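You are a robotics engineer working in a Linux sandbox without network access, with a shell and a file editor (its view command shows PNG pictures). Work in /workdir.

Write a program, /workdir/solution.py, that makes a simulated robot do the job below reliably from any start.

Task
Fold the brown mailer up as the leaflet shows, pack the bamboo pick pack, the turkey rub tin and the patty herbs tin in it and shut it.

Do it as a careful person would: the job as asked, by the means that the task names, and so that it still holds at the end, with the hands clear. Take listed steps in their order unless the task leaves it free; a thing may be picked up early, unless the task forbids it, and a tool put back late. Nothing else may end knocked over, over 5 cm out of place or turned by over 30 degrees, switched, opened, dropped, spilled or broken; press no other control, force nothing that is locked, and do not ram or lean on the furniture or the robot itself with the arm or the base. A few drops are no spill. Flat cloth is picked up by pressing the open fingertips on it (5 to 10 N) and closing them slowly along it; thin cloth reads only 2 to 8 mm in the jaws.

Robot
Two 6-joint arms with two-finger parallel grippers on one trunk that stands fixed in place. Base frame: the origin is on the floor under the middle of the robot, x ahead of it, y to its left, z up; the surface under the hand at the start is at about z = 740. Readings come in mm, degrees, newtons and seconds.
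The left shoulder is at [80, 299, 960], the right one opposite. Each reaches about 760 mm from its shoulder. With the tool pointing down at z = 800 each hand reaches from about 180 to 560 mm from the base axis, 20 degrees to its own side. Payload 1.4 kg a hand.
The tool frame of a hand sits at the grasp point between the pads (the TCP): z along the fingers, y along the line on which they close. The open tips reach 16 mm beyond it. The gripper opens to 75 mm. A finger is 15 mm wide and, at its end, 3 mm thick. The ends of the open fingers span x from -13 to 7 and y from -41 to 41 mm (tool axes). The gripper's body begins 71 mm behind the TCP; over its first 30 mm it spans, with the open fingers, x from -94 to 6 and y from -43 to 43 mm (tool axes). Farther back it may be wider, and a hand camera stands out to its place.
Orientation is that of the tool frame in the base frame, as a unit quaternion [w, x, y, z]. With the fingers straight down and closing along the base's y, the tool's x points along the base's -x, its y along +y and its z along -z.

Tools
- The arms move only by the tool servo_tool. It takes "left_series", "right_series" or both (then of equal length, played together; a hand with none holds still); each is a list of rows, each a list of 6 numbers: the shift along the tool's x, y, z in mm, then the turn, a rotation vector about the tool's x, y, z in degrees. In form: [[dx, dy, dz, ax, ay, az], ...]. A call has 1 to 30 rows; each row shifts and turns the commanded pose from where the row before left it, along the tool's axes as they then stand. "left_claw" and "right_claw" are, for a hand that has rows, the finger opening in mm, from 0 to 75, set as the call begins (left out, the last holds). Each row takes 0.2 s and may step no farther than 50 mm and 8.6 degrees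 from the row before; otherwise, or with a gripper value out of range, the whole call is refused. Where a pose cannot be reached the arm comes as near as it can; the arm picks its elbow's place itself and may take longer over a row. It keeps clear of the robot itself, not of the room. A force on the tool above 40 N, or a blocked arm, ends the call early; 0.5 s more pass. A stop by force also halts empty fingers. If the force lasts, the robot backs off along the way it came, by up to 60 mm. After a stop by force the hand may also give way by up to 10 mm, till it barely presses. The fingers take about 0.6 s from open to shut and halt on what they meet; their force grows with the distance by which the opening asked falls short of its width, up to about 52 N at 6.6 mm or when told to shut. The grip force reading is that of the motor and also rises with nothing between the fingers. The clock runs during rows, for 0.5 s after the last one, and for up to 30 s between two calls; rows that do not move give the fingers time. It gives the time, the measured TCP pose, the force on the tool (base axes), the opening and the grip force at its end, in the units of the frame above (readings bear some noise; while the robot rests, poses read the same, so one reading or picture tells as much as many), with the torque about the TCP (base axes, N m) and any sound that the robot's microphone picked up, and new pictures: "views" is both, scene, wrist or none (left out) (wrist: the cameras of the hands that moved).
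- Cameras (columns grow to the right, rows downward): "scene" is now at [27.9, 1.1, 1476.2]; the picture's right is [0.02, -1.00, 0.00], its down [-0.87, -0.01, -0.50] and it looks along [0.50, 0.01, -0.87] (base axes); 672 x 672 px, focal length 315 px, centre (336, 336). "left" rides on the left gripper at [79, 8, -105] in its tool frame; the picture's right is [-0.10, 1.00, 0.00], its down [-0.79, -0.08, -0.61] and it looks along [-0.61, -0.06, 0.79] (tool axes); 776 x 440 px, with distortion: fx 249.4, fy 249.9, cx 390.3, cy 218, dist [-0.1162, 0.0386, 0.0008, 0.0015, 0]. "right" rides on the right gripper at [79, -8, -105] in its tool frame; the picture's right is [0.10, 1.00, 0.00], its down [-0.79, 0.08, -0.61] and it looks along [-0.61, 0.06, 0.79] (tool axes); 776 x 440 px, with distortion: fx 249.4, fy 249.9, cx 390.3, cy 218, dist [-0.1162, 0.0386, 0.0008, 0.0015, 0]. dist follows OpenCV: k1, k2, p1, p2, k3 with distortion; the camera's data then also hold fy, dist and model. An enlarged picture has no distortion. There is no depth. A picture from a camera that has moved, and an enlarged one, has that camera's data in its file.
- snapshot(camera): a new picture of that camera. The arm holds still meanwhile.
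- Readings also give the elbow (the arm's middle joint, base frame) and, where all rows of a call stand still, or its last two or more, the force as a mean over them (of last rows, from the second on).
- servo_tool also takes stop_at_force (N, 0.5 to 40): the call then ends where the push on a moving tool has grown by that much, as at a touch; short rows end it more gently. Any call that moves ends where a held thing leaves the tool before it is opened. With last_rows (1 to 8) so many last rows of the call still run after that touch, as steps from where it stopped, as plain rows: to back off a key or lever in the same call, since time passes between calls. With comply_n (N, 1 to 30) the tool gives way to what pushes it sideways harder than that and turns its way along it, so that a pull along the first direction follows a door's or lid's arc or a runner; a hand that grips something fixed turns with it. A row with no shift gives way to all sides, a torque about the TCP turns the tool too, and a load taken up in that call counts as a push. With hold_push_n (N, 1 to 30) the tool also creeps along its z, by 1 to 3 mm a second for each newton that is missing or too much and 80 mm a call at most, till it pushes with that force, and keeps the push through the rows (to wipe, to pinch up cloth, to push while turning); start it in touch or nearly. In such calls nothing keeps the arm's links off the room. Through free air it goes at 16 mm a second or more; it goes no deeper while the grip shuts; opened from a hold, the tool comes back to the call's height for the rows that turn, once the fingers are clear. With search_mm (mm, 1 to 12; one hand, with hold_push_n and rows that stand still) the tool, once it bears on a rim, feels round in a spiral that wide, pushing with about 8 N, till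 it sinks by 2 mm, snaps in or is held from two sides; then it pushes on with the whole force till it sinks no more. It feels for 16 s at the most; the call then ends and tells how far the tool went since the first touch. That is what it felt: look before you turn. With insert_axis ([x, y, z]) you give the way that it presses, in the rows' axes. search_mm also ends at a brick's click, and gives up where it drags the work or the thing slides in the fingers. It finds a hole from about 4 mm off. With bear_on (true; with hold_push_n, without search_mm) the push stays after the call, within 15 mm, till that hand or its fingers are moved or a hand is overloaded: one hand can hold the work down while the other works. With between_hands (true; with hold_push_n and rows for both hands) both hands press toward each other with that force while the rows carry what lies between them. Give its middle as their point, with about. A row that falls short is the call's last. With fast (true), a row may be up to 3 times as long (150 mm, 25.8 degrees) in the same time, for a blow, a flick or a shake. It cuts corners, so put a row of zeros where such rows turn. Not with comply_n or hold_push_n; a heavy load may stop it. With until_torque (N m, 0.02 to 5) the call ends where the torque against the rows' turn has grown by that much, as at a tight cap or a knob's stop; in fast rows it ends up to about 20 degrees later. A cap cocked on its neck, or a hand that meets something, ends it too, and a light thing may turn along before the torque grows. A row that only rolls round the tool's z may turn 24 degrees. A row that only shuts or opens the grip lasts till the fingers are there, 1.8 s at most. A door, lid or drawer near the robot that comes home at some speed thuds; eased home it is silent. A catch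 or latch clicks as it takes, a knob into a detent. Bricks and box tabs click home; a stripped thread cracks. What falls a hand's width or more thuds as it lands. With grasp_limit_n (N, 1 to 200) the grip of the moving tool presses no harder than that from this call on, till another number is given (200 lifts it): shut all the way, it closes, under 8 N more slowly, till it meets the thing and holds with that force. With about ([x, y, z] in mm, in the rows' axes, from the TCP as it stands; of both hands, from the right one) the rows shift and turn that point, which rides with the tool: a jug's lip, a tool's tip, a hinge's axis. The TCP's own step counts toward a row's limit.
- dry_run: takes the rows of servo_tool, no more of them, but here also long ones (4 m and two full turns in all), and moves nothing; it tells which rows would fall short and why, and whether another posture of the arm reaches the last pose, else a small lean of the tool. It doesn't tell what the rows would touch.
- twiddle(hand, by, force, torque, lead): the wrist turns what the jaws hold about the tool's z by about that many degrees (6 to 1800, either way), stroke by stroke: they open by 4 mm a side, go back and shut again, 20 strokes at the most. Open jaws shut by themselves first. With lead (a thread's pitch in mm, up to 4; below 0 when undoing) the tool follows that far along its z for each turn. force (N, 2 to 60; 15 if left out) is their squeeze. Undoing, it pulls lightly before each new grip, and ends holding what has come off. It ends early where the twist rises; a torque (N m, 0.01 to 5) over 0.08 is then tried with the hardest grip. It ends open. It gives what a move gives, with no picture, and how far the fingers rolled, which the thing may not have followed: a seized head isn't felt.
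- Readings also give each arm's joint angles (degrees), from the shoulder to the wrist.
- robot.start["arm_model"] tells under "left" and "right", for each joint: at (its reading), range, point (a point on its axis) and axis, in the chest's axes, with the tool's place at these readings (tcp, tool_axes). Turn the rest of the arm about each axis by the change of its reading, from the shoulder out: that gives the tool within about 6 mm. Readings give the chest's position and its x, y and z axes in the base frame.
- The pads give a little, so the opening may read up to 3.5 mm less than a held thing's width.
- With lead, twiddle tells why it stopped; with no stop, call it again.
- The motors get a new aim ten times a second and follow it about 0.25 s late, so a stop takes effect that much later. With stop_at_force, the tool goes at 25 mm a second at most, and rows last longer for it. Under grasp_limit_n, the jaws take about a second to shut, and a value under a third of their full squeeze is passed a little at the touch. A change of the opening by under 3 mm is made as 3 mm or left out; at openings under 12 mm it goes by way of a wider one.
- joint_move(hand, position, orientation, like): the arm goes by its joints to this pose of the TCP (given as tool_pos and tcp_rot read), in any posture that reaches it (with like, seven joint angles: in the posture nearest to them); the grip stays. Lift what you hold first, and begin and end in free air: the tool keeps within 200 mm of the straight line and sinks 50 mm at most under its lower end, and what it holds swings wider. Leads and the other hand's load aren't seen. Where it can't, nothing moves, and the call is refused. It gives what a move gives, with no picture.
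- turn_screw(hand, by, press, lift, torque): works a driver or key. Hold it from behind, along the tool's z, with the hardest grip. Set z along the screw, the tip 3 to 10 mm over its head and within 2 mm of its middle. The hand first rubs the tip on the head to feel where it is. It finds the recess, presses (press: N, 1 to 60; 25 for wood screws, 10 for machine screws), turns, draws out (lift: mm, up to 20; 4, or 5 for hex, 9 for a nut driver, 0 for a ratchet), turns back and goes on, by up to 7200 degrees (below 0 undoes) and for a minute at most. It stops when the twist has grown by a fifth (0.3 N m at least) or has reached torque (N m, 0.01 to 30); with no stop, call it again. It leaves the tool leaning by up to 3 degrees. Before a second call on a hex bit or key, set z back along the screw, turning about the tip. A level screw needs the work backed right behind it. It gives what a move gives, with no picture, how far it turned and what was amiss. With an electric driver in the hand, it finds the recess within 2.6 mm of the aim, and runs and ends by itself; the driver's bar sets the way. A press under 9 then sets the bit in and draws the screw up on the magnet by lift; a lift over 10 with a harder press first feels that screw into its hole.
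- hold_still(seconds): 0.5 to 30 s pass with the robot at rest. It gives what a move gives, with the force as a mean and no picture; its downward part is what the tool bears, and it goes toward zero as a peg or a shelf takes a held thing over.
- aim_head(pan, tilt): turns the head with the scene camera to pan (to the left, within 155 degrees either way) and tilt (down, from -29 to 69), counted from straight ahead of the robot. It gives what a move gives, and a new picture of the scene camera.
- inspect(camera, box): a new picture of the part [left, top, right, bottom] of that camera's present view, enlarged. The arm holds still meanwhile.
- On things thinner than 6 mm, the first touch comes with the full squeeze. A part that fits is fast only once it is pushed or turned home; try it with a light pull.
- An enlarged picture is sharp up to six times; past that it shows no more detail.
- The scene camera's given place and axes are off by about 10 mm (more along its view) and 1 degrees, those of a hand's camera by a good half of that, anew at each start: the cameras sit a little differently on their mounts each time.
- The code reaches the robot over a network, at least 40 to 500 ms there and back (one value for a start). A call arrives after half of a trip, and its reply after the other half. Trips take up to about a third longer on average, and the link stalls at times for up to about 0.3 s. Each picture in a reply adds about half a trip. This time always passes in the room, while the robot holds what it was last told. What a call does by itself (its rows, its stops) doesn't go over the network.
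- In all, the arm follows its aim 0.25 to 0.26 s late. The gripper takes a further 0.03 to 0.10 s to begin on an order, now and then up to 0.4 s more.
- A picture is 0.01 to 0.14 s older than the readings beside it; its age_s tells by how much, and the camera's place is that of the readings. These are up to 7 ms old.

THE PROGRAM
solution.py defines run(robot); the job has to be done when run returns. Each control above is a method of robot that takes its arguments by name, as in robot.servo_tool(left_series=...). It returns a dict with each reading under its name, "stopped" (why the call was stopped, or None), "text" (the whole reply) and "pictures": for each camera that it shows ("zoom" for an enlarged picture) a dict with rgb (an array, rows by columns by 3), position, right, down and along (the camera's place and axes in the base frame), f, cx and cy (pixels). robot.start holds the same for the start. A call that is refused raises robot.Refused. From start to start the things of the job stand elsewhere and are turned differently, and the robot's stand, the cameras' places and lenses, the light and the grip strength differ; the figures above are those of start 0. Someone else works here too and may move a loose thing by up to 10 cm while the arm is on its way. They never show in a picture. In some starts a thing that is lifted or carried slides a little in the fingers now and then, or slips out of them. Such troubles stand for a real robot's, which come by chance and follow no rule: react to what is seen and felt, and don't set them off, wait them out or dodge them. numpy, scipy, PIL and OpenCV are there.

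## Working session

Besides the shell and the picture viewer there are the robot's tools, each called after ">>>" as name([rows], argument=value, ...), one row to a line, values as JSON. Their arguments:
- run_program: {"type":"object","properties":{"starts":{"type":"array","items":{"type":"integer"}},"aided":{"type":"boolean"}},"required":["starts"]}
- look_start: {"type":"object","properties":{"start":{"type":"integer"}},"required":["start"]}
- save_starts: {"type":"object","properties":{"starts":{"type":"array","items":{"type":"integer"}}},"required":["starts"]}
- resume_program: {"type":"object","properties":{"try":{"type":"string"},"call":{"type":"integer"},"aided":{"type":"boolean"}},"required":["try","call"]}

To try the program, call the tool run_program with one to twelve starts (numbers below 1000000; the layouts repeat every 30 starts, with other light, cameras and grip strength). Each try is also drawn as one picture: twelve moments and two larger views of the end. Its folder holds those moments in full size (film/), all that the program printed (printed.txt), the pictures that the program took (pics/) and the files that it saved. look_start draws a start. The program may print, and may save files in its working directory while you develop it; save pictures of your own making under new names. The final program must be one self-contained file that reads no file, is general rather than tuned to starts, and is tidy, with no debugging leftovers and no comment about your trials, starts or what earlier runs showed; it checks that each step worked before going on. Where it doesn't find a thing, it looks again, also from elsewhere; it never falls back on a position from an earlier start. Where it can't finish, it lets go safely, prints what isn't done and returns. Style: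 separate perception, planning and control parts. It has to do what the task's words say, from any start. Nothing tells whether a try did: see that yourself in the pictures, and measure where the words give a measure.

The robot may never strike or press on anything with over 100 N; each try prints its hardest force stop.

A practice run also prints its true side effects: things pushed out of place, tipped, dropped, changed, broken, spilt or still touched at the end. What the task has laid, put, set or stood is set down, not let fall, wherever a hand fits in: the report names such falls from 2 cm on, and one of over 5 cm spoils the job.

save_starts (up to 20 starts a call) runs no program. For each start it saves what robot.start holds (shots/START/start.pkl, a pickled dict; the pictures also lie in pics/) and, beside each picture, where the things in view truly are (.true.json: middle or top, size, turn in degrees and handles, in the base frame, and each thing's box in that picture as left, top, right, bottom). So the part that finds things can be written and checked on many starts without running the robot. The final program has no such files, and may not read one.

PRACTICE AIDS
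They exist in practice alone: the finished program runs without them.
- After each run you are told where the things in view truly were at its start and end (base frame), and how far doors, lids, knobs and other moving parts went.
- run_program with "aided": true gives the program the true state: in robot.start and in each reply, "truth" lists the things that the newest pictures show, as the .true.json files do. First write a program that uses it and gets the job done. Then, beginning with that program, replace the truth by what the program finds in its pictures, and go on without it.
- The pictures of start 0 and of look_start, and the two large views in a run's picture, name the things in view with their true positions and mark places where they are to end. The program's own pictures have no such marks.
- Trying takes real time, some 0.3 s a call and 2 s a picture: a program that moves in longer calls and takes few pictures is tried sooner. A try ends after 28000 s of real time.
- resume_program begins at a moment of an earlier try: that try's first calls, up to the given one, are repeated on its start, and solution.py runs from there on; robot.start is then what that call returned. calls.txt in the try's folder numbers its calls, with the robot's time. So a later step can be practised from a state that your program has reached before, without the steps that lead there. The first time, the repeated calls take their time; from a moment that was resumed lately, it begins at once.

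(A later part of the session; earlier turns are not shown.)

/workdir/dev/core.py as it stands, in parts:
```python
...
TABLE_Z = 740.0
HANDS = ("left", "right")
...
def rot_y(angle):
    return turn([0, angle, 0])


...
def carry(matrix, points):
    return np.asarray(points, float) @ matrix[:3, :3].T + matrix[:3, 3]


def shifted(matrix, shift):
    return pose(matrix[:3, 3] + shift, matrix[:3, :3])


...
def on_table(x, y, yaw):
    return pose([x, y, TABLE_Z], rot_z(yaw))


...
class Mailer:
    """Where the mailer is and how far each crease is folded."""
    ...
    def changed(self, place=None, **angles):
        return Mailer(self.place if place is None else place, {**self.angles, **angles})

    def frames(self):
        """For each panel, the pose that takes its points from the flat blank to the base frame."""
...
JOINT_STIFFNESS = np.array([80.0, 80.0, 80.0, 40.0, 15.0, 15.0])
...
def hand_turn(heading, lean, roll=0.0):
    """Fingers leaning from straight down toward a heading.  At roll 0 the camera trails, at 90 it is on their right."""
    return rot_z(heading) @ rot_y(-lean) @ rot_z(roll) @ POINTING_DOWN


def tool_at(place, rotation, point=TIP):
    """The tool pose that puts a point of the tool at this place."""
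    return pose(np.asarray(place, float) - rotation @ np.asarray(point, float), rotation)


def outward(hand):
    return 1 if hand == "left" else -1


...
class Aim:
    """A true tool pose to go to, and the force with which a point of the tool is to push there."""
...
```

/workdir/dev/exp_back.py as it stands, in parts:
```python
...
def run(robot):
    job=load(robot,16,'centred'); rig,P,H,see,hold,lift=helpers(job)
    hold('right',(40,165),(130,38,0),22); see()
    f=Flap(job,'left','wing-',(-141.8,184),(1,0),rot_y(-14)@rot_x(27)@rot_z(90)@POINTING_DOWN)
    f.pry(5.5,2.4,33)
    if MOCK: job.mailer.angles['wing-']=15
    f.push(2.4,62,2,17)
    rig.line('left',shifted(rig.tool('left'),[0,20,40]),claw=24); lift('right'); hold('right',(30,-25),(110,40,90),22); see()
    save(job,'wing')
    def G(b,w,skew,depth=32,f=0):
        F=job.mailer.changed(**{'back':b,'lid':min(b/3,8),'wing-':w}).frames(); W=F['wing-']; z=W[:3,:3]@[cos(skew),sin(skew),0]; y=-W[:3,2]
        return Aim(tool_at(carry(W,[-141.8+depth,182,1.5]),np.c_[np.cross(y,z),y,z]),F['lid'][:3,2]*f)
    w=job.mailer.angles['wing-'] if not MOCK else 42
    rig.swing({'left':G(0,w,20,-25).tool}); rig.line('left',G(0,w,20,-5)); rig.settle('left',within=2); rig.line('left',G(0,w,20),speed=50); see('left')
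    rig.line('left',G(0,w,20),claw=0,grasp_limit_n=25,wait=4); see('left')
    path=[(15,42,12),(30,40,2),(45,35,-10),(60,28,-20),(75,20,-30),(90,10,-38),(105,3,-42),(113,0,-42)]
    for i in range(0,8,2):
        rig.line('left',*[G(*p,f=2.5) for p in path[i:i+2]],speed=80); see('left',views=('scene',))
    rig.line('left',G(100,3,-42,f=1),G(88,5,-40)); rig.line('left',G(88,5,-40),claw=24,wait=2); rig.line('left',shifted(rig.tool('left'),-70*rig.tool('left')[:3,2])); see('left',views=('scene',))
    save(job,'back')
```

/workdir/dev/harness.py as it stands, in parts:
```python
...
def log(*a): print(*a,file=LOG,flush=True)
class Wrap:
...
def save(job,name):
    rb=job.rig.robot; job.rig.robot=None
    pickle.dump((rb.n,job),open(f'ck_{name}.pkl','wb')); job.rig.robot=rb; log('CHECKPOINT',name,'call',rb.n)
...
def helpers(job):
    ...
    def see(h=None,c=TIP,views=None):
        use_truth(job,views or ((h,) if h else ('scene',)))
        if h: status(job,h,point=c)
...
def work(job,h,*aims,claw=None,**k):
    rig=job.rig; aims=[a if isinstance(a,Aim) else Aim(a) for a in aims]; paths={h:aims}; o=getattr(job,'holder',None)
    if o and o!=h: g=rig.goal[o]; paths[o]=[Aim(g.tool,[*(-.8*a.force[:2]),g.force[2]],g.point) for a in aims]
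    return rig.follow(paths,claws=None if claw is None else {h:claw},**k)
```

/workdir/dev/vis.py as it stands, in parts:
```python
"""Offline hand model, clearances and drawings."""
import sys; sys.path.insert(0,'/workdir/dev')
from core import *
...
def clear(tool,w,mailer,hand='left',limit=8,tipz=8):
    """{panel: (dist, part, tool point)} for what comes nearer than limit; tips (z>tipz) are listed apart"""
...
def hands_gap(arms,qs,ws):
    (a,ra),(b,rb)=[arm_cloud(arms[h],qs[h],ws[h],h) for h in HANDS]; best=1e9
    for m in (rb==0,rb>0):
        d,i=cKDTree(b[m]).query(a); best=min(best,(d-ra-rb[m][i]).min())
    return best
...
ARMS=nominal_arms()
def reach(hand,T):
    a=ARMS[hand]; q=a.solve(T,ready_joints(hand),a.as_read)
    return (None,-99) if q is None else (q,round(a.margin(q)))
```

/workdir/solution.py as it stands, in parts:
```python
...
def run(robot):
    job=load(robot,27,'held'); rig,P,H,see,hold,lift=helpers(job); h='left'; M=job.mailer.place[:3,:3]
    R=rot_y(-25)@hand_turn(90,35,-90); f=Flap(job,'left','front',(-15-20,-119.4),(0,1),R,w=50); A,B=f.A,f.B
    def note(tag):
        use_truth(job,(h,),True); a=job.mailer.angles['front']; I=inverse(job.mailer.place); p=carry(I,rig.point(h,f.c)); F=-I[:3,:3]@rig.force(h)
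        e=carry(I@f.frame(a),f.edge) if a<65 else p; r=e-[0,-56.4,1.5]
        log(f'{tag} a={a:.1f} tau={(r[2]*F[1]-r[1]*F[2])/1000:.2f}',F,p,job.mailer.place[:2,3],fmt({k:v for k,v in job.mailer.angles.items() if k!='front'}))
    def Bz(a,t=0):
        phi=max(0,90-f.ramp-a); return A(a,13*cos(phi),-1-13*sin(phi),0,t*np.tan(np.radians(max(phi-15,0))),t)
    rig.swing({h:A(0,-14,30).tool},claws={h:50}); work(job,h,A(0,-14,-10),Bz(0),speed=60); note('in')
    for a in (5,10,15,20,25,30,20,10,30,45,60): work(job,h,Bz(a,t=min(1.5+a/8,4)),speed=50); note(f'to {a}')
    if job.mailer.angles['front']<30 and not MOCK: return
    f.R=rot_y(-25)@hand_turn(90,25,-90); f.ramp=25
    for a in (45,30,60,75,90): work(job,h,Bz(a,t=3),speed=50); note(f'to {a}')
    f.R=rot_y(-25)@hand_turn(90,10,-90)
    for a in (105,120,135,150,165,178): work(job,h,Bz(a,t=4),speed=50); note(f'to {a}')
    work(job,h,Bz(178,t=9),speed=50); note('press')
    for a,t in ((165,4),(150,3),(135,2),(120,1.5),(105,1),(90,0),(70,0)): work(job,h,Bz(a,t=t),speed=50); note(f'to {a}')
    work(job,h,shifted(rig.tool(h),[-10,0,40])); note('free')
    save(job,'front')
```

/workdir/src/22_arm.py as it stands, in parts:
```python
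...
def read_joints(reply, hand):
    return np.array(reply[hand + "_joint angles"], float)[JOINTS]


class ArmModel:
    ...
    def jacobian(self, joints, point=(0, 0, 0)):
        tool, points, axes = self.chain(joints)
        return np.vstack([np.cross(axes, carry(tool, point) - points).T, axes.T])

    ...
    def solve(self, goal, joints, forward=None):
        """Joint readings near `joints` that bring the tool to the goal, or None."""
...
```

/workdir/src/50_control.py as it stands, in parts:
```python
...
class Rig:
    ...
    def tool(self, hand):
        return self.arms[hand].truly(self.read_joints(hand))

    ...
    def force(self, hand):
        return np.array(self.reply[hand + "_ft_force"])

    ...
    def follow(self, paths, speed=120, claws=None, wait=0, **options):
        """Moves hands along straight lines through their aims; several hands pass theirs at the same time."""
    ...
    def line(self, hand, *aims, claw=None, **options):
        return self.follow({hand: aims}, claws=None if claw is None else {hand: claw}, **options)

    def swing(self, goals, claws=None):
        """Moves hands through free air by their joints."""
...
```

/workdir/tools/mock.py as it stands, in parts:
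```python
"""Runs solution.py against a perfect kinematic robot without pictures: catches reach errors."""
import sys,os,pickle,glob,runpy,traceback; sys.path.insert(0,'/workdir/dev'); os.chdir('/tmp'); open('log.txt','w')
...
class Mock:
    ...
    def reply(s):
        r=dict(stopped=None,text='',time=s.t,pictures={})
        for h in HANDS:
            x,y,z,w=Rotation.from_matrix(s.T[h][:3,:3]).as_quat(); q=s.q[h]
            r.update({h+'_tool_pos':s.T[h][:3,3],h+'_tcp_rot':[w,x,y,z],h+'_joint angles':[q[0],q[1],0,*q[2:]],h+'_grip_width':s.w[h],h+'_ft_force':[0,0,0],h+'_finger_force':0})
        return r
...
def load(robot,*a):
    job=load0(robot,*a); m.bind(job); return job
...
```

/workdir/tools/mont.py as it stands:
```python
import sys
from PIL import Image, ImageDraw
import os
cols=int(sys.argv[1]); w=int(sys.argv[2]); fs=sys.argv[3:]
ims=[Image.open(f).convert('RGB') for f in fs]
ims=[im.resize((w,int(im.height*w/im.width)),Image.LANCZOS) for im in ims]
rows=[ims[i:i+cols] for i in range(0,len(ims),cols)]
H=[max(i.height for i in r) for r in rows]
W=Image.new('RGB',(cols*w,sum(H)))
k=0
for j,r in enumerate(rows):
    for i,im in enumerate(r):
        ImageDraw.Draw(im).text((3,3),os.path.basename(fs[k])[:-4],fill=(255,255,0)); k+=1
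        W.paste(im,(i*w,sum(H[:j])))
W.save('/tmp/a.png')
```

>>> resume_program(try="027_start14", call=90, aided=true)

```text
start 14: the program ran to its end; ended at 167 s after 26 calls; force stops 0; side effects: none; picture: runs/030_start14/film.png
truly, at the start (base frame, mm): brown mailer middle [439.0, 76.0, 741.0], turned -91.0 degrees; bamboo pick pack middle [556.0, -266.0, 749.0], turned -41.0 degrees; brown mailer inside top [443.0, 76.0, 743.0], turned -91.0 degrees; turkey rub tin middle [604.0, 272.0, 750.0], turned 77.0 degrees; patty herbs tin middle [692.0, 356.0, 750.0], turned 65.0 degrees; brown mailer right front ear middle [350.0, -42.0, 741.0], turned to -0.0 degrees (shut 90.0, open 0.0); brown mailer left inner wall middle [444.0, 275.0, 741.0], turned to 0.0 degrees (shut 90.0, open 0.0); brown mailer left front ear middle [356.0, 198.0, 741.0], turned to -0.0 degrees (shut 90.0, open 0.0); brown mailer left wall top middle [443.0, 241.0, 741.0], turned to 0.0 degrees (shut 90.0, open 0.0); brown mailer right inner wall middle [434.0, -123.0, 741.0], turned to 0.0 degrees (shut 90.0, open 0.0); brown mailer right wall top middle [435.0, -89.0, 741.0], turned to 0.0 degrees (shut 90.0, open 0.0); brown mailer left outer wall middle [443.0, 206.0, 741.0], turned to -0.0 degrees (shut 90.0, open 0.0); brown mailer right outer wall middle [436.0, -54.0, 741.0], turned to -0.0 degrees (shut 90.0, open 0.0); brown mailer front wall middle [352.0, 78.0, 741.0], turned to -0.0 degrees (shut 90.0, open 0.0); brown mailer left back ear middle [529.0, 194.0, 741.0], turned to 0.0 degrees (shut 90.0, open 0.0); brown mailer right back ear middle [523.0, -46.0, 741.0], turned to 0.0 degrees (shut 90.0, open 0.0)
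truly, at the end (base frame, mm): brown mailer middle [464.0, 24.0, 742.0], turned -100.0 degrees; bamboo pick pack middle [556.0, -266.0, 749.0], turned -41.0 degrees; brown mailer inside top [468.0, 23.0, 743.0], turned -100.0 degrees; turkey rub tin middle [604.0, 272.0, 750.0], turned 77.0 degrees; patty herbs tin middle [692.0, 356.0, 750.0], turned 65.0 degrees; brown mailer front wall middle [377.0, 39.0, 742.0], turned to 0.7 degrees (shut 90.0, open 0.0); brown mailer right back ear middle [529.0, -109.0, 742.0], turned to 0.2 degrees (shut 90.0, open 0.0); brown mailer back wall middle [551.0, 9.0, 742.0], turned to -0.0 degrees (shut 90.0, open 0.0); brown mailer right outer wall middle [442.0, -104.0, 742.0], turned to -0.0 degrees (shut 90.0, open 0.0); brown mailer left front ear middle [399.0, 157.0, 742.0], turned to 0.0 degrees (shut 90.0, open 0.0); brown mailer right wall top middle [436.0, -139.0, 742.0], turned to 0.0 degrees (shut 90.0, open 0.0); brown mailer right lid wing middle [617.0, -115.0, 742.0], turned to 0.0 degrees (shut 90.0, open 0.0); brown mailer lid middle [636.0, -6.0, 742.0], turned to -0.0 degrees (shut 90.0, open 0.0); brown mailer left outer wall middle [486.0, 152.0, 742.0], turned to -0.0 degrees (shut 90.0, open 0.0); brown mailer right inner wall middle [430.0, -172.0, 742.0], turned to 0.0 degrees (shut 90.0, open 0.0); brown mailer right front ear middle [358.0, -79.0, 742.0], turned to -0.0 degrees (shut 90.0, open 0.0)
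truly, parts that move: brown mailer right front ear turns from 90 (shut) to 0 (open) degrees: -0 at the start, -0 to -0 on the way, -0 at the end; brown mailer left inner wall turns from 90 (shut) to 0 (open) degrees: 0 at the start, 0 to 0 on the way, 0 at the end; brown mailer left front ear turns from 90 (shut) to 0 (open) degrees: -0 at the start, -0 to -0 on the way, 0 at the end; brown mailer left wall top turns from 90 (shut) to 0 (open) degrees: 0 at the start, 0 to 0 on the way, 0 at the end; brown mailer right inner wall turns from 90 (shut) to 0 (open) degrees: 0 at the start, 0 to 0 on the way, 0 at the end; brown mailer right wall top turns from 90 (shut) to 0 (open) degrees: 0 at the start, 0 to 0 on the way, 0 at the end; brown mailer left outer wall turns from 90 (shut) to 0 (open) degrees: -0 at the start, -0 to 0.9 on the way, -0 at the end; brown mailer right outer wall turns from 90 (shut) to 0 (open) degrees: -0 at the start, -0 to 1.3 on the way, -0 at the end
```

```bash
cd /workdir; cat runs/030_start14/log.txt | head -14; cd runs/030_start14/pics; python3 /workdir/tools/mont.py 3 380 $(ls *.png | sed -n '2,7p')
```

```text
in a=-0.0 tau=-0.10 [ 1.6  1.6 -1.5] [ -35.5 -116.5  -11.4] [424.8   2.4] 
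to 5 a=4.4 tau=0.08 [-1.2  2.1  1.1] [ -36.1 -114.7   -6. ] [425.4   2.6] 
to 10 a=7.4 tau=0.09 [-1.4  2.5  1.2] [ -37.1 -114.3   -0.4] [425.6   2.6] 
to 15 a=8.8 tau=0.15 [-0.4  1.6  2.2] [ -37.2 -114.4    5.1] [426.6   3.3] back=2
to 20 a=9.5 tau=0.22 [0.2 2.6 3.2] [ -37.2 -113.6    9.2] [427.2   4.1] back=2
to 25 a=10.7 tau=0.18 [-0.5  1.9  2.6] [ -36.3 -114.7   12.8] [429.6   5.7] back=3
to 30 a=11.2 tau=0.15 [2.5 3.4 1.7] [ -36.7 -114.4   15.8] [433.    7.7] back=4
to 20 a=10.7 tau=0.16 [-1.8  1.6  2.3] [ -36.7 -115.1    9.4] [434.    8.3] back=2
to 10 a=5.7 tau=-0.07 [-0.2  3.1 -1.4] [ -36.6 -116.7   -0.8] [434.    8.5] 
to 30 a=11.0 tau=0.30 [1.1 2.  4.4] [ -36.1 -114.5   16.6] [437.2  10.2] back=4 outer+=1
to 45 a=12.6 tau=0.27 [0.5 3.9 3.5] [ -37.4 -112.8   25.3] [442.3  13.2] back=6 outer+=1 outer-=1
  !! 114 servo_tool stopped in row 3 (right hand): the arm was blocked (hand on something outside); the commanded pose is now the measured one []
to 60 a=0.7 tau=0.03 [-0.4  0.7  0.5] [ -34.8 -120.3   24.8] [450.3  18.1] 
```

View /tmp/a.png

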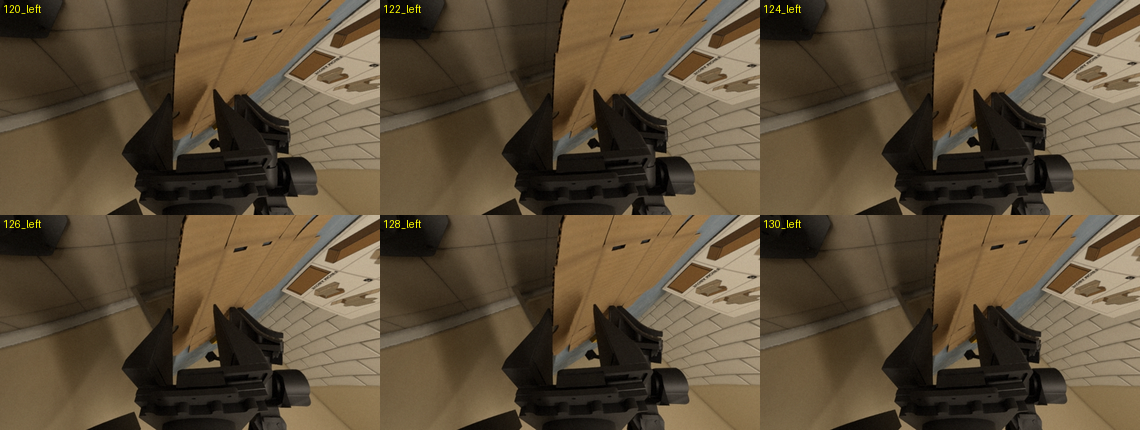

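```bash
cd /workdir
cat > /tmp/v.py <<'EOF'
import sys; sys.path.insert(0,'/workdir/dev')
from vis import *
m=Mailer(on_table(425,2,-87)); M=m.place[:3,:3]
def short(d): return {k:float(v[0]) for k,v in d.items() if 'tip' not in k}
for hold in ((180,45,90),(180,45,-90),(160,42,0),(150,42,0),(170,40,-90),(165,40,0),(140,45,-60)):
    Tr=tool_at(carry(m.place,(25,22,3)),M@hand_turn(*hold)); qr,mg=reach('right',Tr); print(hold,mg)
    if qr is None: continue
    for a,x,R in ((0,-25,rot_y(-30)@hand_turn(90,16,-90)),(90,-35,rot_y(-30)@hand_turn(90,25,-90)),(135,-35,rot_y(-35)@hand_turn(90,10,-90)),(178,-35,rot_y(-35)@hand_turn(90,10,-90))):
        mm=m.changed(front=a); Tl=tool_at(carry(mm.frames()['front'],(x,-110,0)),M@R,(6,-15,17)); ql,ml=reach('left',Tl)
        print('  ',a,ml,short(clear(Tr,0,mm,'right',15)),round(hands_gap(ARMS,{'left':ql,'right':qr},{'left':30,'right':0})))
EOF
python3 /tmp/v.py
```

```text
(180, 45, 90) -35
   0 41 {'floor': 2.1, 'table': 5.1} 58
   90 45 {'floor': 2.1, 'front': -1.1, 'front_ear+': -1.1, 'table': 5.1} 73
   135 61 {'floor': 2.1, 'front': -1.4, 'front_ear+': -1.4, 'table': 5.1} 68
   178 63 {'floor': 2.1, 'front': 4.0, 'table': 5.1} 52
(180, 45, -90) 45
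   0 41 {'floor': 2.1, 'table': 5.1} 98
   90 45 {'floor': 2.1, 'front_ear+': 4.7, 'table': 5.1} 94
   135 61 {'floor': 2.1, 'table': 5.1} 69
   178 63 {'floor': 2.1, 'front': 9.5, 'table': 5.1} 52
(160, 42, 0) 60
   0 41 {'floor': 1.9, 'table': 4.9} 56
   90 45 {'floor': 1.9, 'front': 11.7, 'table': 4.9} 34
   135 61 {'floor': 1.9, 'front': 1.6, 'front_ear+': 0.9, 'table': 4.9} 24
   178 63 {'floor': 1.9, 'front': 6.2, 'table': 4.9} 6
(150, 42, 0) 62
   0 41 {'floor': 1.9, 'table': 4.9} 51
   90 45 {'floor': 1.9, 'front': 6.4, 'front_ear+': -1.5, 'table': 4.9} 33
   135 61 {'floor': 1.9, 'front': -1.4, 'front_ear+': 2.0, 'table': 4.9} 18
   178 63 {'floor': 1.9, 'front': 4.9, 'table': 4.9} 3
(170, 40, -90) 53
   0 41 {'floor': 2.9, 'table': 5.9} 70
   90 45 {'floor': 2.9, 'front': 11.6, 'front_ear+': 12.3, 'table': 5.9} 87
   135 61 {'floor': 2.9, 'front_ear+': 13.4, 'table': 5.9} 66
   178 63 {'floor': 2.9, 'front': 8.0, 'table': 5.9} 52
(165, 40, 0) 58
   0 41 {'floor': 2.3, 'table': 5.3} 57
   90 45 {'floor': 2.3, 'table': 5.3} 33
   135 61 {'floor': 2.3, 'front': 5.6, 'front_ear+': 7.1, 'table': 5.3} 23
   178 63 {'floor': 2.3, 'front': 7.2, 'table': 5.3} 5
(140, 45, -60) 57
   0 41 {'floor': 0.5, 'table': 3.5} 59
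   90 45 {'floor': 0.5, 'front': 14.8, 'table': 3.5} 69
   135 61 {'floor': 0.5, 'front': -1.3, 'front_ear+': -1.3, 'table': 3.5} 60
   178 63 {'floor': 0.5, 'front': 3.9, 'table': 3.5} 50
```

```bash
cd /workdir; python3 - <<'EOF'
s=open('solution.py').read()
s=s.replace("job=load(robot,27,'held')","job=load(robot,16,'centred')").replace("    R=rot_y(-25)@hand_turn(90,35,-90)","    hold('right',(20,21),(174,35,-90),26); see(); save(job,'held')\n    R=rot_y(-25)@hand_turn(90,35,-90)").replace("(-15-20,-119.4)","(-25,-119.4)")
open('solution.py','w').write(s)
EOF
python3 tools/mock.py
```

```text
mock ok 46 s
```

>>> resume_program(try="016_start14", call=86, aided=true)

```text
start 14: the program ran to its end; ended at 192 s after 69 calls; force stops 0; side effects: kit is still touched; picture: runs/031_start14/film.png
truly, at the start (base frame, mm): brown mailer middle [439.0, 76.0, 741.0], turned -91.0 degrees; bamboo pick pack middle [556.0, -266.0, 749.0], turned -41.0 degrees; brown mailer inside top [443.0, 76.0, 743.0], turned -91.0 degrees; turkey rub tin middle [604.0, 272.0, 750.0], turned 77.0 degrees; patty herbs tin middle [692.0, 356.0, 750.0], turned 65.0 degrees; brown mailer right front ear middle [350.0, -42.0, 741.0], turned to -0.0 degrees (shut 90.0, open 0.0); brown mailer left inner wall middle [444.0, 275.0, 741.0], turned to 0.0 degrees (shut 90.0, open 0.0); brown mailer left front ear middle [356.0, 198.0, 741.0], turned to -0.0 degrees (shut 90.0, open 0.0); brown mailer left wall top middle [443.0, 241.0, 741.0], turned to 0.0 degrees (shut 90.0, open 0.0); brown mailer right inner wall middle [434.0, -123.0, 741.0], turned to 0.0 degrees (shut 90.0, open 0.0); brown mailer right wall top middle [435.0, -89.0, 741.0], turned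 to 0.0 degrees (shut 90.0, open 0.0); brown mailer left outer wall middle [443.0, 206.0, 741.0], turned to -0.0 degrees (shut 90.0, open 0.0); brown mailer right outer wall middle [436.0, -54.0, 741.0], turned to -0.0 degrees (shut 90.0, open 0.0); brown mailer front wall middle [352.0, 78.0, 741.0], turned to -0.0 degrees (shut 90.0, open 0.0); brown mailer left back ear middle [529.0, 194.0, 741.0], turned to 0.0 degrees (shut 90.0, open 0.0); brown mailer right back ear middle [523.0, -46.0, 741.0], turned to 0.0 degrees (shut 90.0, open 0.0)
truly, at the end (base frame, mm): brown mailer middle [439.0, 8.0, 741.0], turned -86.0 degrees; bamboo pick pack middle [556.0, -266.0, 749.0], turned -41.0 degrees; brown mailer inside top [443.0, 8.0, 743.0], turned -86.0 degrees; turkey rub tin middle [604.0, 272.0, 750.0], turned 77.0 degrees; patty herbs tin middle [692.0, 356.0, 750.0], turned 65.0 degrees; brown mailer back wall middle [527.0, 14.0, 742.0], turned to 0.0 degrees (shut 90.0, open 0.0); brown mailer front wall middle [380.0, 4.0, 773.0], turned to 86.3 degrees (shut 90.0, open 0.0); brown mailer right outer wall middle [448.0, -122.0, 741.0], turned to 0.0 degrees (shut 90.0, open 0.0); brown mailer right back ear middle [533.0, -106.0, 742.0], turned to 0.0 degrees (shut 90.0, open 0.0); brown mailer left front ear middle [363.0, 121.0, 771.0], turned to -21.9 degrees (shut 90.0, open 0.0); brown mailer right front ear middle [379.0, -115.0, 771.0], turned to -21.9 degrees (shut 90.0, open 0.0); brown mailer right wall top middle [450.0, -157.0, 742.0], turned to 0.0 degrees (shut 90.0, open 0.0); brown mailer left outer wall middle [430.0, 137.0, 741.0], turned to -0.0 degrees (shut 90.0, open 0.0); brown mailer lid middle [613.0, 20.0, 742.0], turned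 to -0.0 degrees (shut 90.0, open 0.0); brown mailer left back ear middle [517.0, 133.0, 742.0], turned to 0.0 degrees (shut 90.0, open 0.0); brown mailer right inner wall middle [452.0, -191.0, 742.0], turned to 0.0 degrees (shut 90.0, open 0.0)
truly, parts that move: brown mailer right front ear turns from 90 (shut) to 0 (open) degrees: -0 at the start, -46.9 to -0 on the way, -21.9 at the end; brown mailer left inner wall turns from 90 (shut) to 0 (open) degrees: 0 at the start, 0 to 0 on the way, 0 at the end; brown mailer left front ear turns from 90 (shut) to 0 (open) degrees: -0 at the start, -46.9 to -0 on the way, -21.9 at the end; brown mailer left wall top turns from 90 (shut) to 0 (open) degrees: 0 at the start, 0 to 0 on the way, 0 at the end; brown mailer right inner wall turns from 90 (shut) to 0 (open) degrees: 0 at the start, 0 to 0 on the way, 0 at the end; brown mailer right wall top turns from 90 (shut) to 0 (open) degrees: 0 at the start, 0 to 0 on the way, 0 at the end; brown mailer left outer wall turns from 90 (shut) to 0 (open) degrees: -0 at the start, -0 to -0 on the way, -0 at the end; brown mailer right outer wall turns from 90 (shut) to 0 (open) degrees: -0 at the start, -0 to -0 on the way, 0 at the end
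```

```bash
cd /workdir; cat runs/031_start14/log.txt
```

```text
   T 90 [424.8   2.4] -86.7 z 741.0 tilt 0 
CHECKPOINT held call 90
in a=-0.0 tau=-0.03 [ 0.7  1.8 -0.4] [ -26.7 -116.   -11.8] [424.8   2.4] 
to 5 a=4.7 tau=0.08 [-0.9  1.2  1.2] [ -27.  -114.7   -5.6] [424.8   2.4] 
to 10 a=8.3 tau=0.02 [0.1 1.4 0.1] [ -27.6 -114.8   -0.8] [424.8   2.4] 
to 15 a=11.1 tau=0.21 [1.4 2.8 2.9] [ -28.4 -114.6    3.7] [424.8   2.4] 
to 20 a=14.3 tau=0.19 [1.1 2.2 2.6] [ -28.9 -113.9    8.7] [424.8   2.4] 
to 25 a=15.6 tau=0.37 [-1.4  2.3  5.4] [ -29.3 -113.9   10.8] [424.8   2.4] 
to 30 a=18.2 tau=0.29 [0.2 2.5 4. ] [ -29.9 -113.1   14.2] [424.8   2.4] 
to 20 a=14.0 tau=0.11 [0.1 3.5 0.9] [ -29.4 -115.3    8.8] [424.8   2.4] 
to 10 a=6.6 tau=-0.06 [ 0.8  2.3 -1.2] [ -28.4 -116.4   -0.9] [424.8   2.4] 
to 30 a=20.4 tau=0.24 [-1.4  1.8  3.4] [ -29.3 -112.    15.5] [424.8   2.4] 
to 45 a=31.7 tau=0.36 [-1.9  3.3  4.6] [ -29.9 -106.4   26.9] [424.8   2.4] 
to 60 a=41.8 tau=0.26 [-0.   4.4  1.6] [-30.1 -99.8  35.4] [424.8   2.4] 
to 45 a=39.3 tau=0.20 [1.7 2.1 2.3] [ -29.2 -103.2   32.2] [424.8   2.4] 
to 30 a=28.5 tau=0.04 [-0.4  2.  -0.3] [ -28.6 -109.7   21.7] [424.8   2.4] 
to 60 a=44.4 tau=0.28 [-1.8  3.5  2.7] [-29.5 -98.2  37.2] [424.8   2.4] 
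to 75 a=53.0 tau=0.28 [-0.1  6.4 -1.2] [-29.9 -91.5  43. ] [424.8   2.4] 
to 90 a=66.1 tau=0.23 [ 3.6  7.  -4.3] [-30.1 -79.2  48.8] [424.8   2.4] 
to 105 a=86.3 tau=0.22 [-0.   4.9  0.4] [-30.2 -59.4  46.8] [424.8   2.4] 
to 120 a=101.5 tau=0.29 [ 2.   6.2 -2.1] [-30.2 -47.3  44.7] [424.8   2.4] 
to 135 a=122.7 tau=0.23 [ 2.8  4.2 -3.6] [-29.5 -34.5  37.8] [424.8   2.4] 
to 150 a=136.0 tau=0.35 [ 2.4  5.3 -6.6] [-29.4 -26.2  31. ] [424.8   2.4] front_ear+=-2 front_ear-=-2
to 165 a=140.5 tau=0.47 [  4.7   5.  -10.6] [-29.  -24.   27.5] [424.8   2.4] front_ear+=-12 front_ear-=-12
to 178 a=145.1 tau=0.60 [  4.2   3.7 -15.6] [-27.6 -23.5  24.4] [424.8   2.4] front_ear+=-22 front_ear-=-22
press a=149.2 tau=0.74 [  3.9   2.7 -20.1] [-28.  -22.1  21.1] [424.8   2.4] front_ear+=-35 front_ear-=-35
to 165 a=151.6 tau=0.39 [ 1.1  1.4 -9.8] [-28.8 -19.3  22.3] [424.8   2.4] front_ear+=-47 front_ear-=-47
to 150 a=145.9 tau=0.08 [-0.2  0.9 -1.7] [-27.6 -22.6  27. ] [424.8   2.4] front_ear+=-32 front_ear-=-32
to 135 a=133.0 tau=-0.03 [-0.8 -1.4 -0.6] [-28.4 -28.6  34.1] [424.8   2.4] front_ear+=-22 front_ear-=-22
to 120 a=116.5 tau=-0.05 [-2.3 -1.1  0.3] [-28.7 -37.7  42. ] [424.8   2.4] front_ear+=-22 front_ear-=-22
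to 105 a=103.9 tau=-0.05 [ 0.4 -0.9  0.7] [-27.9 -47.8  47.7] [424.8   2.4] front_ear+=-22 front_ear-=-22
to 90 a=89.9 tau=0.07 [1.4 1.4 0.3] [-26.1 -59.3  50. ] [424.8   2.4] front_ear+=-22 front_ear-=-22
to 70 a=86.3 tau=-0.03 [-1.  -0.3 -0.5] [-26.2 -76.8  47.1] [424.8   2.4] front_ear+=-22 front_ear-=-22
free a=86.3 tau=-0.09 [-0.3 -1.2  0.5] [-27.2 -87.9  86.6] [424.8   2.4] front_ear+=-22 front_ear-=-22
CHECKPOINT front call 155
```

```bash
cd /workdir
cat > solution.py <<'EOF'
import sys; sys.path.insert(0,'/workdir/dev')
from harness import *
@quiet
def run(robot):
    job=load(robot,31,'front'); rig,P,H,see,hold,lift=helpers(job); h='left'; M=job.mailer.place[:3,:3]
    def spring():
        a=rig.arms[h]; q=rig.read_joints(h); s=a.solve(rig.sent[h],q,a.as_read); J=a.jacobian(q)*np.array([1e-3]*3+[1]*3)[:,None]
        tau=JOINT_STIFFNESS*np.radians(s-q); W=-np.r_[rig.force(h),rig.reply.get(h+'_torque',[0,0,0])]
        return f'tau {np.round(tau,2).tolist()} ft {np.round(J.T@W,2).tolist()}'
    def E(a,t=0,back=0):
        F=job.mailer.changed(**{'front_ear-':a}).frames()['front_ear-']
        return Aim(tool_at(carry(F,[-137,-82,-5-back]),H(np.interp(a,[0,90,180],[20,0,-25]),35,0)),F[:3,2]*t)
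    a0=job.mailer.angles['front_ear-']
    rig.line(h,shifted(rig.tool(h),[0,60,40])); rig.swing({h:shifted(E(a0,0,18).tool,[0,0,60])},claws={h:0}); rig.line(h,E(a0,0,18)); see(h); log(spring())
    for a in (0,30,60,90,120,145,165,178):
        work(job,h,E(a-12,2),E(a,2),speed=70); see(h); log(spring())
    work(job,h,E(178,4.5),speed=70); see(h); log(spring())
    work(job,h,E(160,1),E(130),E(100),E(70),E(60,0,8),speed=90); see(h)
    rig.line(h,shifted(rig.tool(h),[0,30,70])); see()
    save(job,'ear')
EOF
python3 tools/mock.py
```

```text
mock ok 19 s
```

>>> resume_program(try="031_start14", call=155, aided=true)

```text
start 14: the program ran to its end; ended at 214 s after 26 calls; force stops 0; side effects: kit is still touched; picture: runs/032_start14/film.png
truly, at the start (base frame, mm): brown mailer middle [439.0, 76.0, 741.0], turned -91.0 degrees; bamboo pick pack middle [556.0, -266.0, 749.0], turned -41.0 degrees; brown mailer inside top [443.0, 76.0, 743.0], turned -91.0 degrees; turkey rub tin middle [604.0, 272.0, 750.0], turned 77.0 degrees; patty herbs tin middle [692.0, 356.0, 750.0], turned 65.0 degrees; brown mailer right front ear middle [350.0, -42.0, 741.0], turned to -0.0 degrees (shut 90.0, open 0.0); brown mailer left inner wall middle [444.0, 275.0, 741.0], turned to 0.0 degrees (shut 90.0, open 0.0); brown mailer left front ear middle [356.0, 198.0, 741.0], turned to -0.0 degrees (shut 90.0, open 0.0); brown mailer left wall top middle [443.0, 241.0, 741.0], turned to 0.0 degrees (shut 90.0, open 0.0); brown mailer right inner wall middle [434.0, -123.0, 741.0], turned to 0.0 degrees (shut 90.0, open 0.0); brown mailer right wall top middle [435.0, -89.0, 741.0], turned to 0.0 degrees (shut 90.0, open 0.0); brown mailer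 left outer wall middle [443.0, 206.0, 741.0], turned to -0.0 degrees (shut 90.0, open 0.0); brown mailer right outer wall middle [436.0, -54.0, 741.0], turned to -0.0 degrees (shut 90.0, open 0.0); brown mailer front wall middle [352.0, 78.0, 741.0], turned to -0.0 degrees (shut 90.0, open 0.0); brown mailer left back ear middle [529.0, 194.0, 741.0], turned to 0.0 degrees (shut 90.0, open 0.0); brown mailer right back ear middle [523.0, -46.0, 741.0], turned to 0.0 degrees (shut 90.0, open 0.0)
truly, at the end (base frame, mm): brown mailer middle [444.0, 6.0, 741.0], turned -89.0 degrees; bamboo pick pack middle [556.0, -266.0, 749.0], turned -41.0 degrees; brown mailer inside top [448.0, 6.0, 743.0], turned -89.0 degrees; turkey rub tin middle [604.0, 272.0, 750.0], turned 77.0 degrees; patty herbs tin middle [692.0, 356.0, 750.0], turned 65.0 degrees; brown mailer left front ear middle [385.0, 125.0, 772.0], turned to 2.9 degrees (shut 90.0, open 0.0); brown mailer back wall middle [532.0, 8.0, 742.0], turned to 0.0 degrees (shut 90.0, open 0.0); brown mailer front wall middle [386.0, 5.0, 773.0], turned to 86.4 degrees (shut 90.0, open 0.0); brown mailer right outer wall middle [447.0, -124.0, 742.0], turned to 0.4 degrees (shut 90.0, open 0.0); brown mailer left wall top middle [441.0, 171.0, 742.0], turned to 0.9 degrees (shut 90.0, open 0.0); brown mailer left outer wall middle [442.0, 136.0, 741.0], turned to 0.0 degrees (shut 90.0, open 0.0); brown mailer right back ear middle [533.0, -112.0, 742.0], turned to 1.2 degrees (shut 90.0, open 0.0); brown mailer left inner wall middle [440.0, 205.0, 742.0], turned to -0.0 degrees (shut 90.0, open 0.0); brown mailer right front ear middle [379.0, -114.0, 771.0], turned to -21.8 degrees (shut 90.0, open 0.0); brown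 mailer right wall top middle [448.0, -159.0, 742.0], turned to 0.0 degrees (shut 90.0, open 0.0); brown mailer lid middle [619.0, 10.0, 742.0], turned to -0.0 degrees (shut 90.0, open 0.0)
truly, parts that move: brown mailer right front ear turns from 90 (shut) to 0 (open) degrees: -0 at the start, -46.9 to -0 on the way, -21.8 at the end; brown mailer left inner wall turns from 90 (shut) to 0 (open) degrees: 0 at the start, 0 to 0 on the way, -0 at the end; brown mailer left front ear turns from 90 (shut) to 0 (open) degrees: -0 at the start, -46.9 to 20.6 on the way, 2.9 at the end; brown mailer left wall top turns from 90 (shut) to 0 (open) degrees: 0 at the start, 0 to 5.6 on the way, 0.9 at the end; brown mailer right inner wall turns from 90 (shut) to 0 (open) degrees: 0 at the start, 0 to 0 on the way, 0 at the end; brown mailer right wall top turns from 90 (shut) to 0 (open) degrees: 0 at the start, 0 to 0 on the way, 0 at the end; brown mailer left outer wall turns from 90 (shut) to 0 (open) degrees: -0 at the start, -7.2 to -0 on the way, 0 at the end; brown mailer right outer wall turns from 90 (shut) to 0 (open) degrees: -0 at the start, -0 to 1.8 on the way, 0.4 at the end
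```

```bash
cd /workdir; cut -c1-170 runs/032_start14/log.txt | head -22; cd runs/032_start14/pics; python3 /workdir/tools/mont.py 3 380 $(ls *left.png | sed -n '1,6p')
```

```text
   T 159 [424.8   2.4] -86.7 z 741.0 tilt 0 front_ear-=-22 front=86 front_ear+=-22
159  l goal [-124.8  -96.4   24.6] at [-124.7  -98.1   23.9] F [ 0.2 -0.1  0.5] w 0.0 t=196 real=81
tau [-0.47, 0.41, -0.1, 0.03, -0.09, -0.02] ft [-0.06, 0.14, 0.11, 0.04, 0.03, -0.01]
   T 161 [424.8   2.4] -86.7 z 741.0 tilt 0 front=93 front_ear+=-22
161  l goal [-137.   -64.5   26.6] at [-136.3  -62.    29.1] F [-0.5 -1.6  0.7] w 0.0 t=198 real=85
tau [-0.53, 0.53, -1.11, -0.15, 0.12, -0.05] ft [-0.15, -0.04, -0.51, -0.28, 0.09, -0.03]
   T 163 [424.8   2.4] -86.7 z 741.0 tilt 0 front_ear-=20 front=96 front_ear+=-22
163  l goal [-134.6  -39.7   26.3] at [-135.2  -46.6   27.9] F [-1.3 -3.8  2.7] w 0.0 t=200 real=89
tau [-0.15, 1.01, -1.63, -1.3, 0.14, -0.18] ft [-0.25, 0.3, -0.96, -0.63, 0.3, -0.14]
   T 165 [424.8   2.4] -86.7 z 743.0 tilt 1 front_ear-=20 outer-=-3 rim-=2 front=103 front_ear+=-22
165  l goal [-121.6  -20.6   23.2] at [-132.8  -43.1   28. ] F [-10.1  -7.7  11.1] w 0.0 t=201 real=92
tau [1.14, 2.53, -0.98, -5.24, -0.17, -0.23] ft [1.74, 2.08, -1.81, -1.86, -0.13, -0.19]
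   T 167 [425.1   1.6] -86.6 z 744.0 tilt 1 front_ear-=21 outer-=-6 rim-=5 front=110 outer+=2 back_ear+=1 front_ear+=-22
167  l goal [-102.3  -10.    17.2] at [-122.5  -46.2   18.1] F [-8.8 -8.1  7.8] w 0.0 t=203 real=96
tau [1.8, 2.16, -1.84, -6.53, -0.34, -0.31] ft [1.26, 1.0, -2.53, -2.06, -0.06, -0.26]
   T 169 [425.7   1. ] -86.8 z 744.0 tilt 2 front_ear-=20 outer-=-7 front=114 rim-=6 outer+=2 back_ear+=2 front_ear+=-22
169  l goal [-80.2 -11.2  11.8] at [-104.7  -54.8   11.4] F [-8.1 -5.7  6.6] w 0.0 t=204 real=100
tau [1.66, 2.07, -2.73, -6.67, -0.4, -0.35] ft [1.39, 0.95, -1.92, -1.69, -0.19, -0.21]
   T 171 [425.7   0.6] -86.8 z 744.0 tilt 2 front_ear-=19 outer-=-7 front=114 rim-=5 outer+=2 back_ear+=2 front_ear+=-22
171  l goal [-64.7 -19.1  13.1] at [-100.   -57.9   11.9] F [-10.7  -6.5   7.7] w 0.0 t=206 real=103
tau [2.93, 1.71, -2.46, -6.56, -0.74, -0.71] ft [2.27, 0.99, -2.48, -2.22, -0.7, -0.56]
   T 173 [426.1   0.3] -86.9 z 744.0 tilt 2 front_ear-=18 front=114 outer-=-6 rim-=5 outer+=2 back_ear+=2 front_ear+=-22
```

View /tmp/a.png

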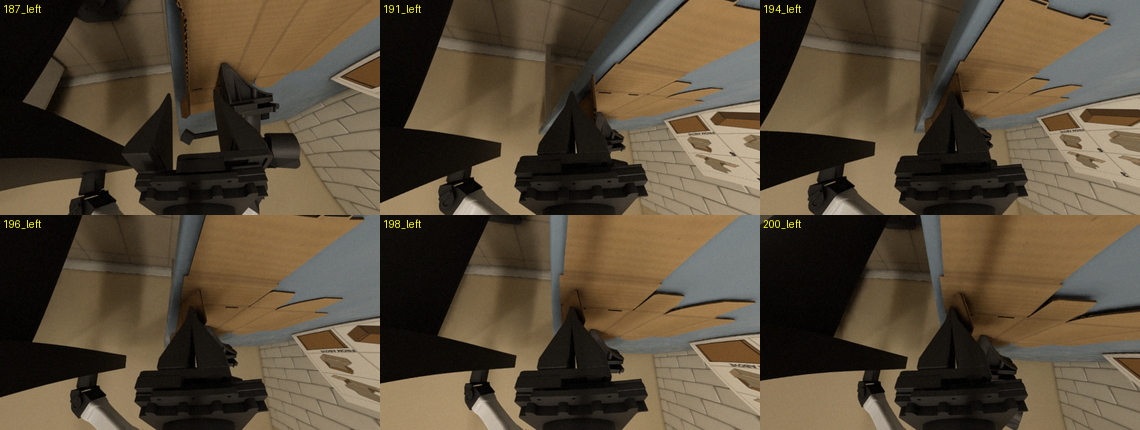

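```bash
cd /workdir; grep ^tau runs/032_start14/log.txt; grep -l "stiff\|tau" runs/*/solution.py | head; grep -n "tau\|stiff" -i runs/00[4-9]*/log.txt runs/01*/log.txt | head -20
```

```text
tau [-0.47, 0.41, -0.1, 0.03, -0.09, -0.02] ft [-0.06, 0.14, 0.11, 0.04, 0.03, -0.01]
tau [-0.53, 0.53, -1.11, -0.15, 0.12, -0.05] ft [-0.15, -0.04, -0.51, -0.28, 0.09, -0.03]
tau [-0.15, 1.01, -1.63, -1.3, 0.14, -0.18] ft [-0.25, 0.3, -0.96, -0.63, 0.3, -0.14]
tau [1.14, 2.53, -0.98, -5.24, -0.17, -0.23] ft [1.74, 2.08, -1.81, -1.86, -0.13, -0.19]
tau [1.8, 2.16, -1.84, -6.53, -0.34, -0.31] ft [1.26, 1.0, -2.53, -2.06, -0.06, -0.26]
tau [1.66, 2.07, -2.73, -6.67, -0.4, -0.35] ft [1.39, 0.95, -1.92, -1.69, -0.19, -0.21]
tau [2.93, 1.71, -2.46, -6.56, -0.74, -0.71] ft [2.27, 0.99, -2.48, -2.22, -0.7, -0.56]
tau [1.74, 1.13, -2.18, -5.63, -0.7, -0.56] ft [1.51, 0.36, -2.0, -1.64, -0.51, -0.42]
tau [1.19, 0.42, -1.83, -4.9, -0.55, -0.55] ft [0.84, 0.08, -1.62, -1.2, -0.34, -0.33]
tau [0.93, 0.13, -0.39, -4.63, -0.47, -0.45] ft [0.61, -0.05, -1.66, -1.25, -0.22, -0.34]
runs/029_start14/solution.py
runs/030_start14/solution.py
runs/031_start14/solution.py
runs/032_start14/solution.py
```

```bash
cd /workdir; cat > solution.py <<'EOF'
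import sys; sys.path.insert(0,'/workdir/dev')
from harness import *
@quiet
def run(robot):
    job=load(robot,16,'centred'); rig=job.rig; data=[]; rng=np.random.default_rng(1)
    def note(tag):
        for h in HANDS:
            a=rig.arms[h]; q=rig.read_joints(h); s=a.solve(rig.sent[h],q,a.as_read)
            data.append((h,tag,q,s,rig.force(h),np.array(rig.reply.get(h+'_torque',[0,0,0])),a.jacobian(q),rig.tool(h)))
    for k,(x,y,turn_) in enumerate(((450,350,(0,0,0)),(470,330,(-60,35,0)),(420,340,(-30,40,-80)))):
        T={h:tool_at([x,outward(h)*y,TABLE_Z+1],hand_turn(outward(h)*turn_[0],turn_[1],outward(h)*turn_[2])) for h in HANDS}
        rig.swing({h:shifted(T[h],[0,0,50]) for h in HANDS},claws={h:0 for h in HANDS}); note((k,'free'))
        rig.follow({h:[T[h]] for h in HANDS},speed=60); note((k,'touch')); T={h:rig.tool(h) for h in HANDS}
        for i in range(12):
            N=rng.uniform(12,24); f=np.r_[rng.uniform(-.25,.25,2)*N,-N]
            rig.follow({h:[Aim(T[h],f*[1,outward(h),1])] for h in HANDS},speed=150); note((k,f))
        rig.follow({h:[T[h],shifted(T[h],[0,0,50])] for h in HANDS}); note((k,'free'))
    pickle.dump(data,open('data.pkl','wb'))
EOF
python3 tools/mock.py
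```

```text
mock ok 53 s
```

>>> resume_program(try="016_start14", call=86)

```text
start 14: the program ran to its end; ended at 192 s after 45 calls; force stops 0; side effects: none; picture: runs/033_start14/film.png
truly, at the start (base frame, mm): brown mailer middle [439.0, 76.0, 741.0], turned -91.0 degrees; bamboo pick pack middle [556.0, -266.0, 749.0], turned -41.0 degrees; brown mailer inside top [443.0, 76.0, 743.0], turned -91.0 degrees; turkey rub tin middle [604.0, 272.0, 750.0], turned 77.0 degrees; patty herbs tin middle [692.0, 356.0, 750.0], turned 65.0 degrees; brown mailer right front ear middle [350.0, -42.0, 741.0], turned to -0.0 degrees (shut 90.0, open 0.0); brown mailer left inner wall middle [444.0, 275.0, 741.0], turned to 0.0 degrees (shut 90.0, open 0.0); brown mailer left front ear middle [356.0, 198.0, 741.0], turned to -0.0 degrees (shut 90.0, open 0.0); brown mailer left wall top middle [443.0, 241.0, 741.0], turned to 0.0 degrees (shut 90.0, open 0.0); brown mailer right inner wall middle [434.0, -123.0, 741.0], turned to 0.0 degrees (shut 90.0, open 0.0); brown mailer right wall top middle [435.0, -89.0, 741.0], turned to 0.0 degrees (shut 90.0, open 0.0); brown mailer left outer wall middle [443.0, 206.0, 741.0], turned to -0.0 degrees (shut 90.0, open 0.0); brown mailer right outer wall middle [436.0, -54.0, 741.0], turned to -0.0 degrees (shut 90.0, open 0.0); brown mailer front wall middle [352.0, 78.0, 741.0], turned to -0.0 degrees (shut 90.0, open 0.0); brown mailer left back ear middle [529.0, 194.0, 741.0], turned to 0.0 degrees (shut 90.0, open 0.0); brown mailer right back ear middle [523.0, -46.0, 741.0], turned to 0.0 degrees (shut 90.0, open 0.0)
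truly, at the end (base frame, mm): brown mailer middle [439.0, 8.0, 742.0], turned -86.0 degrees; bamboo pick pack middle [556.0, -266.0, 749.0], turned -41.0 degrees; brown mailer inside top [443.0, 8.0, 743.0], turned -86.0 degrees; turkey rub tin middle [604.0, 272.0, 750.0], turned 77.0 degrees; patty herbs tin middle [692.0, 356.0, 750.0], turned 65.0 degrees; brown mailer left inner wall middle [425.0, 206.0, 742.0], turned to 0.0 degrees (shut 90.0, open 0.0); brown mailer right inner wall middle [452.0, -191.0, 742.0], turned to 0.0 degrees (shut 90.0, open 0.0); brown mailer left wall top middle [427.0, 172.0, 742.0], turned to 0.0 degrees (shut 90.0, open 0.0); brown mailer right wall top middle [450.0, -157.0, 742.0], turned to 0.0 degrees (shut 90.0, open 0.0); brown mailer left outer wall middle [430.0, 137.0, 742.0], turned to 0.0 degrees (shut 90.0, open 0.0); brown mailer right outer wall middle [448.0, -122.0, 742.0], turned to -0.0 degrees (shut 90.0, open 0.0); brown mailer right front ear middle [360.0, -118.0, 742.0], turned to 0.0 degrees (shut 90.0, open 0.0); brown mailer left back ear middle [517.0, 133.0, 742.0], turned to 0.1 degrees (shut 90.0, open 0.0); brown mailer left front ear middle [344.0, 121.0, 742.0], turned to 0.0 degrees (shut 90.0, open 0.0); brown mailer right back ear middle [533.0, -106.0, 742.0], turned to 0.0 degrees (shut 90.0, open 0.0); brown mailer left lid wing middle [605.0, 130.0, 742.0], turned to 0.0 degrees (shut 90.0, open 0.0)
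truly, parts that move: brown mailer right front ear turns from 90 (shut) to 0 (open) degrees: -0 at the start, -0 to -0 on the way, 0 at the end; brown mailer left inner wall turns from 90 (shut) to 0 (open) degrees: 0 at the start, 0 to 0 on the way, 0 at the end; brown mailer left front ear turns from 90 (shut) to 0 (open) degrees: -0 at the start, -0 to -0 on the way, 0 at the end; brown mailer left wall top turns from 90 (shut) to 0 (open) degrees: 0 at the start, 0 to 0 on the way, 0 at the end; brown mailer right inner wall turns from 90 (shut) to 0 (open) degrees: 0 at the start, 0 to 0 on the way, 0 at the end; brown mailer right wall top turns from 90 (shut) to 0 (open) degrees: 0 at the start, 0 to 0 on the way, 0 at the end; brown mailer left outer wall turns from 90 (shut) to 0 (open) degrees: -0 at the start, -0 to -0 on the way, 0 at the end; brown mailer right outer wall turns from 90 (shut) to 0 (open) degrees: -0 at the start, -0 to -0 on the way, -0 at the end
```

```bash
cd /workdir; cat > /tmp/s.py <<'EOF'
import pickle,numpy as np
np.set_printoptions(precision=2,suppress=True,linewidth=200)
import matplotlib; matplotlib.use('Agg'); import matplotlib.pyplot as plt
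D=pickle.load(open('/workdir/runs/033_start14/data.pkl','rb'))
fig,ax=plt.subplots(2,3,figsize=(11,6))
for h,c in (('left','b'),('right','g')):
    d=[x for x in D if x[0]==h]
    e=np.array([np.radians(x[3]-x[2]) for x in d]); t=np.array([(x[6]*np.array([1e-3]*3+[1]*3)[:,None]).T@-np.r_[x[4],x[5]] for x in d])
    for j in range(6):
        p=np.polyfit(e[:,j],t[:,j],1); print(h,j,p,np.std(np.polyval(p,e[:,j])-t[:,j]).round(2)); ax.flat[j].plot(np.degrees(e[:,j]),t[:,j],c+'.'); ax.flat[j].grid(True)
plt.tight_layout(); plt.savefig('/tmp/a.png',dpi=90)
for x in D[0:30:2]: print(x[1][1],-x[4],x[5],x[7][:3,3])
EOF
python3 /tmp/s.py
```

```text
Traceback (most recent call last):
  File "/tmp/s.py", line 3, in <module>
    import matplotlib; matplotlib.use('Agg'); import matplotlib.pyplot as plt
    ^^^^^^^^^^^^^^^^^
ModuleNotFoundError: No module named 'matplotlib'
```

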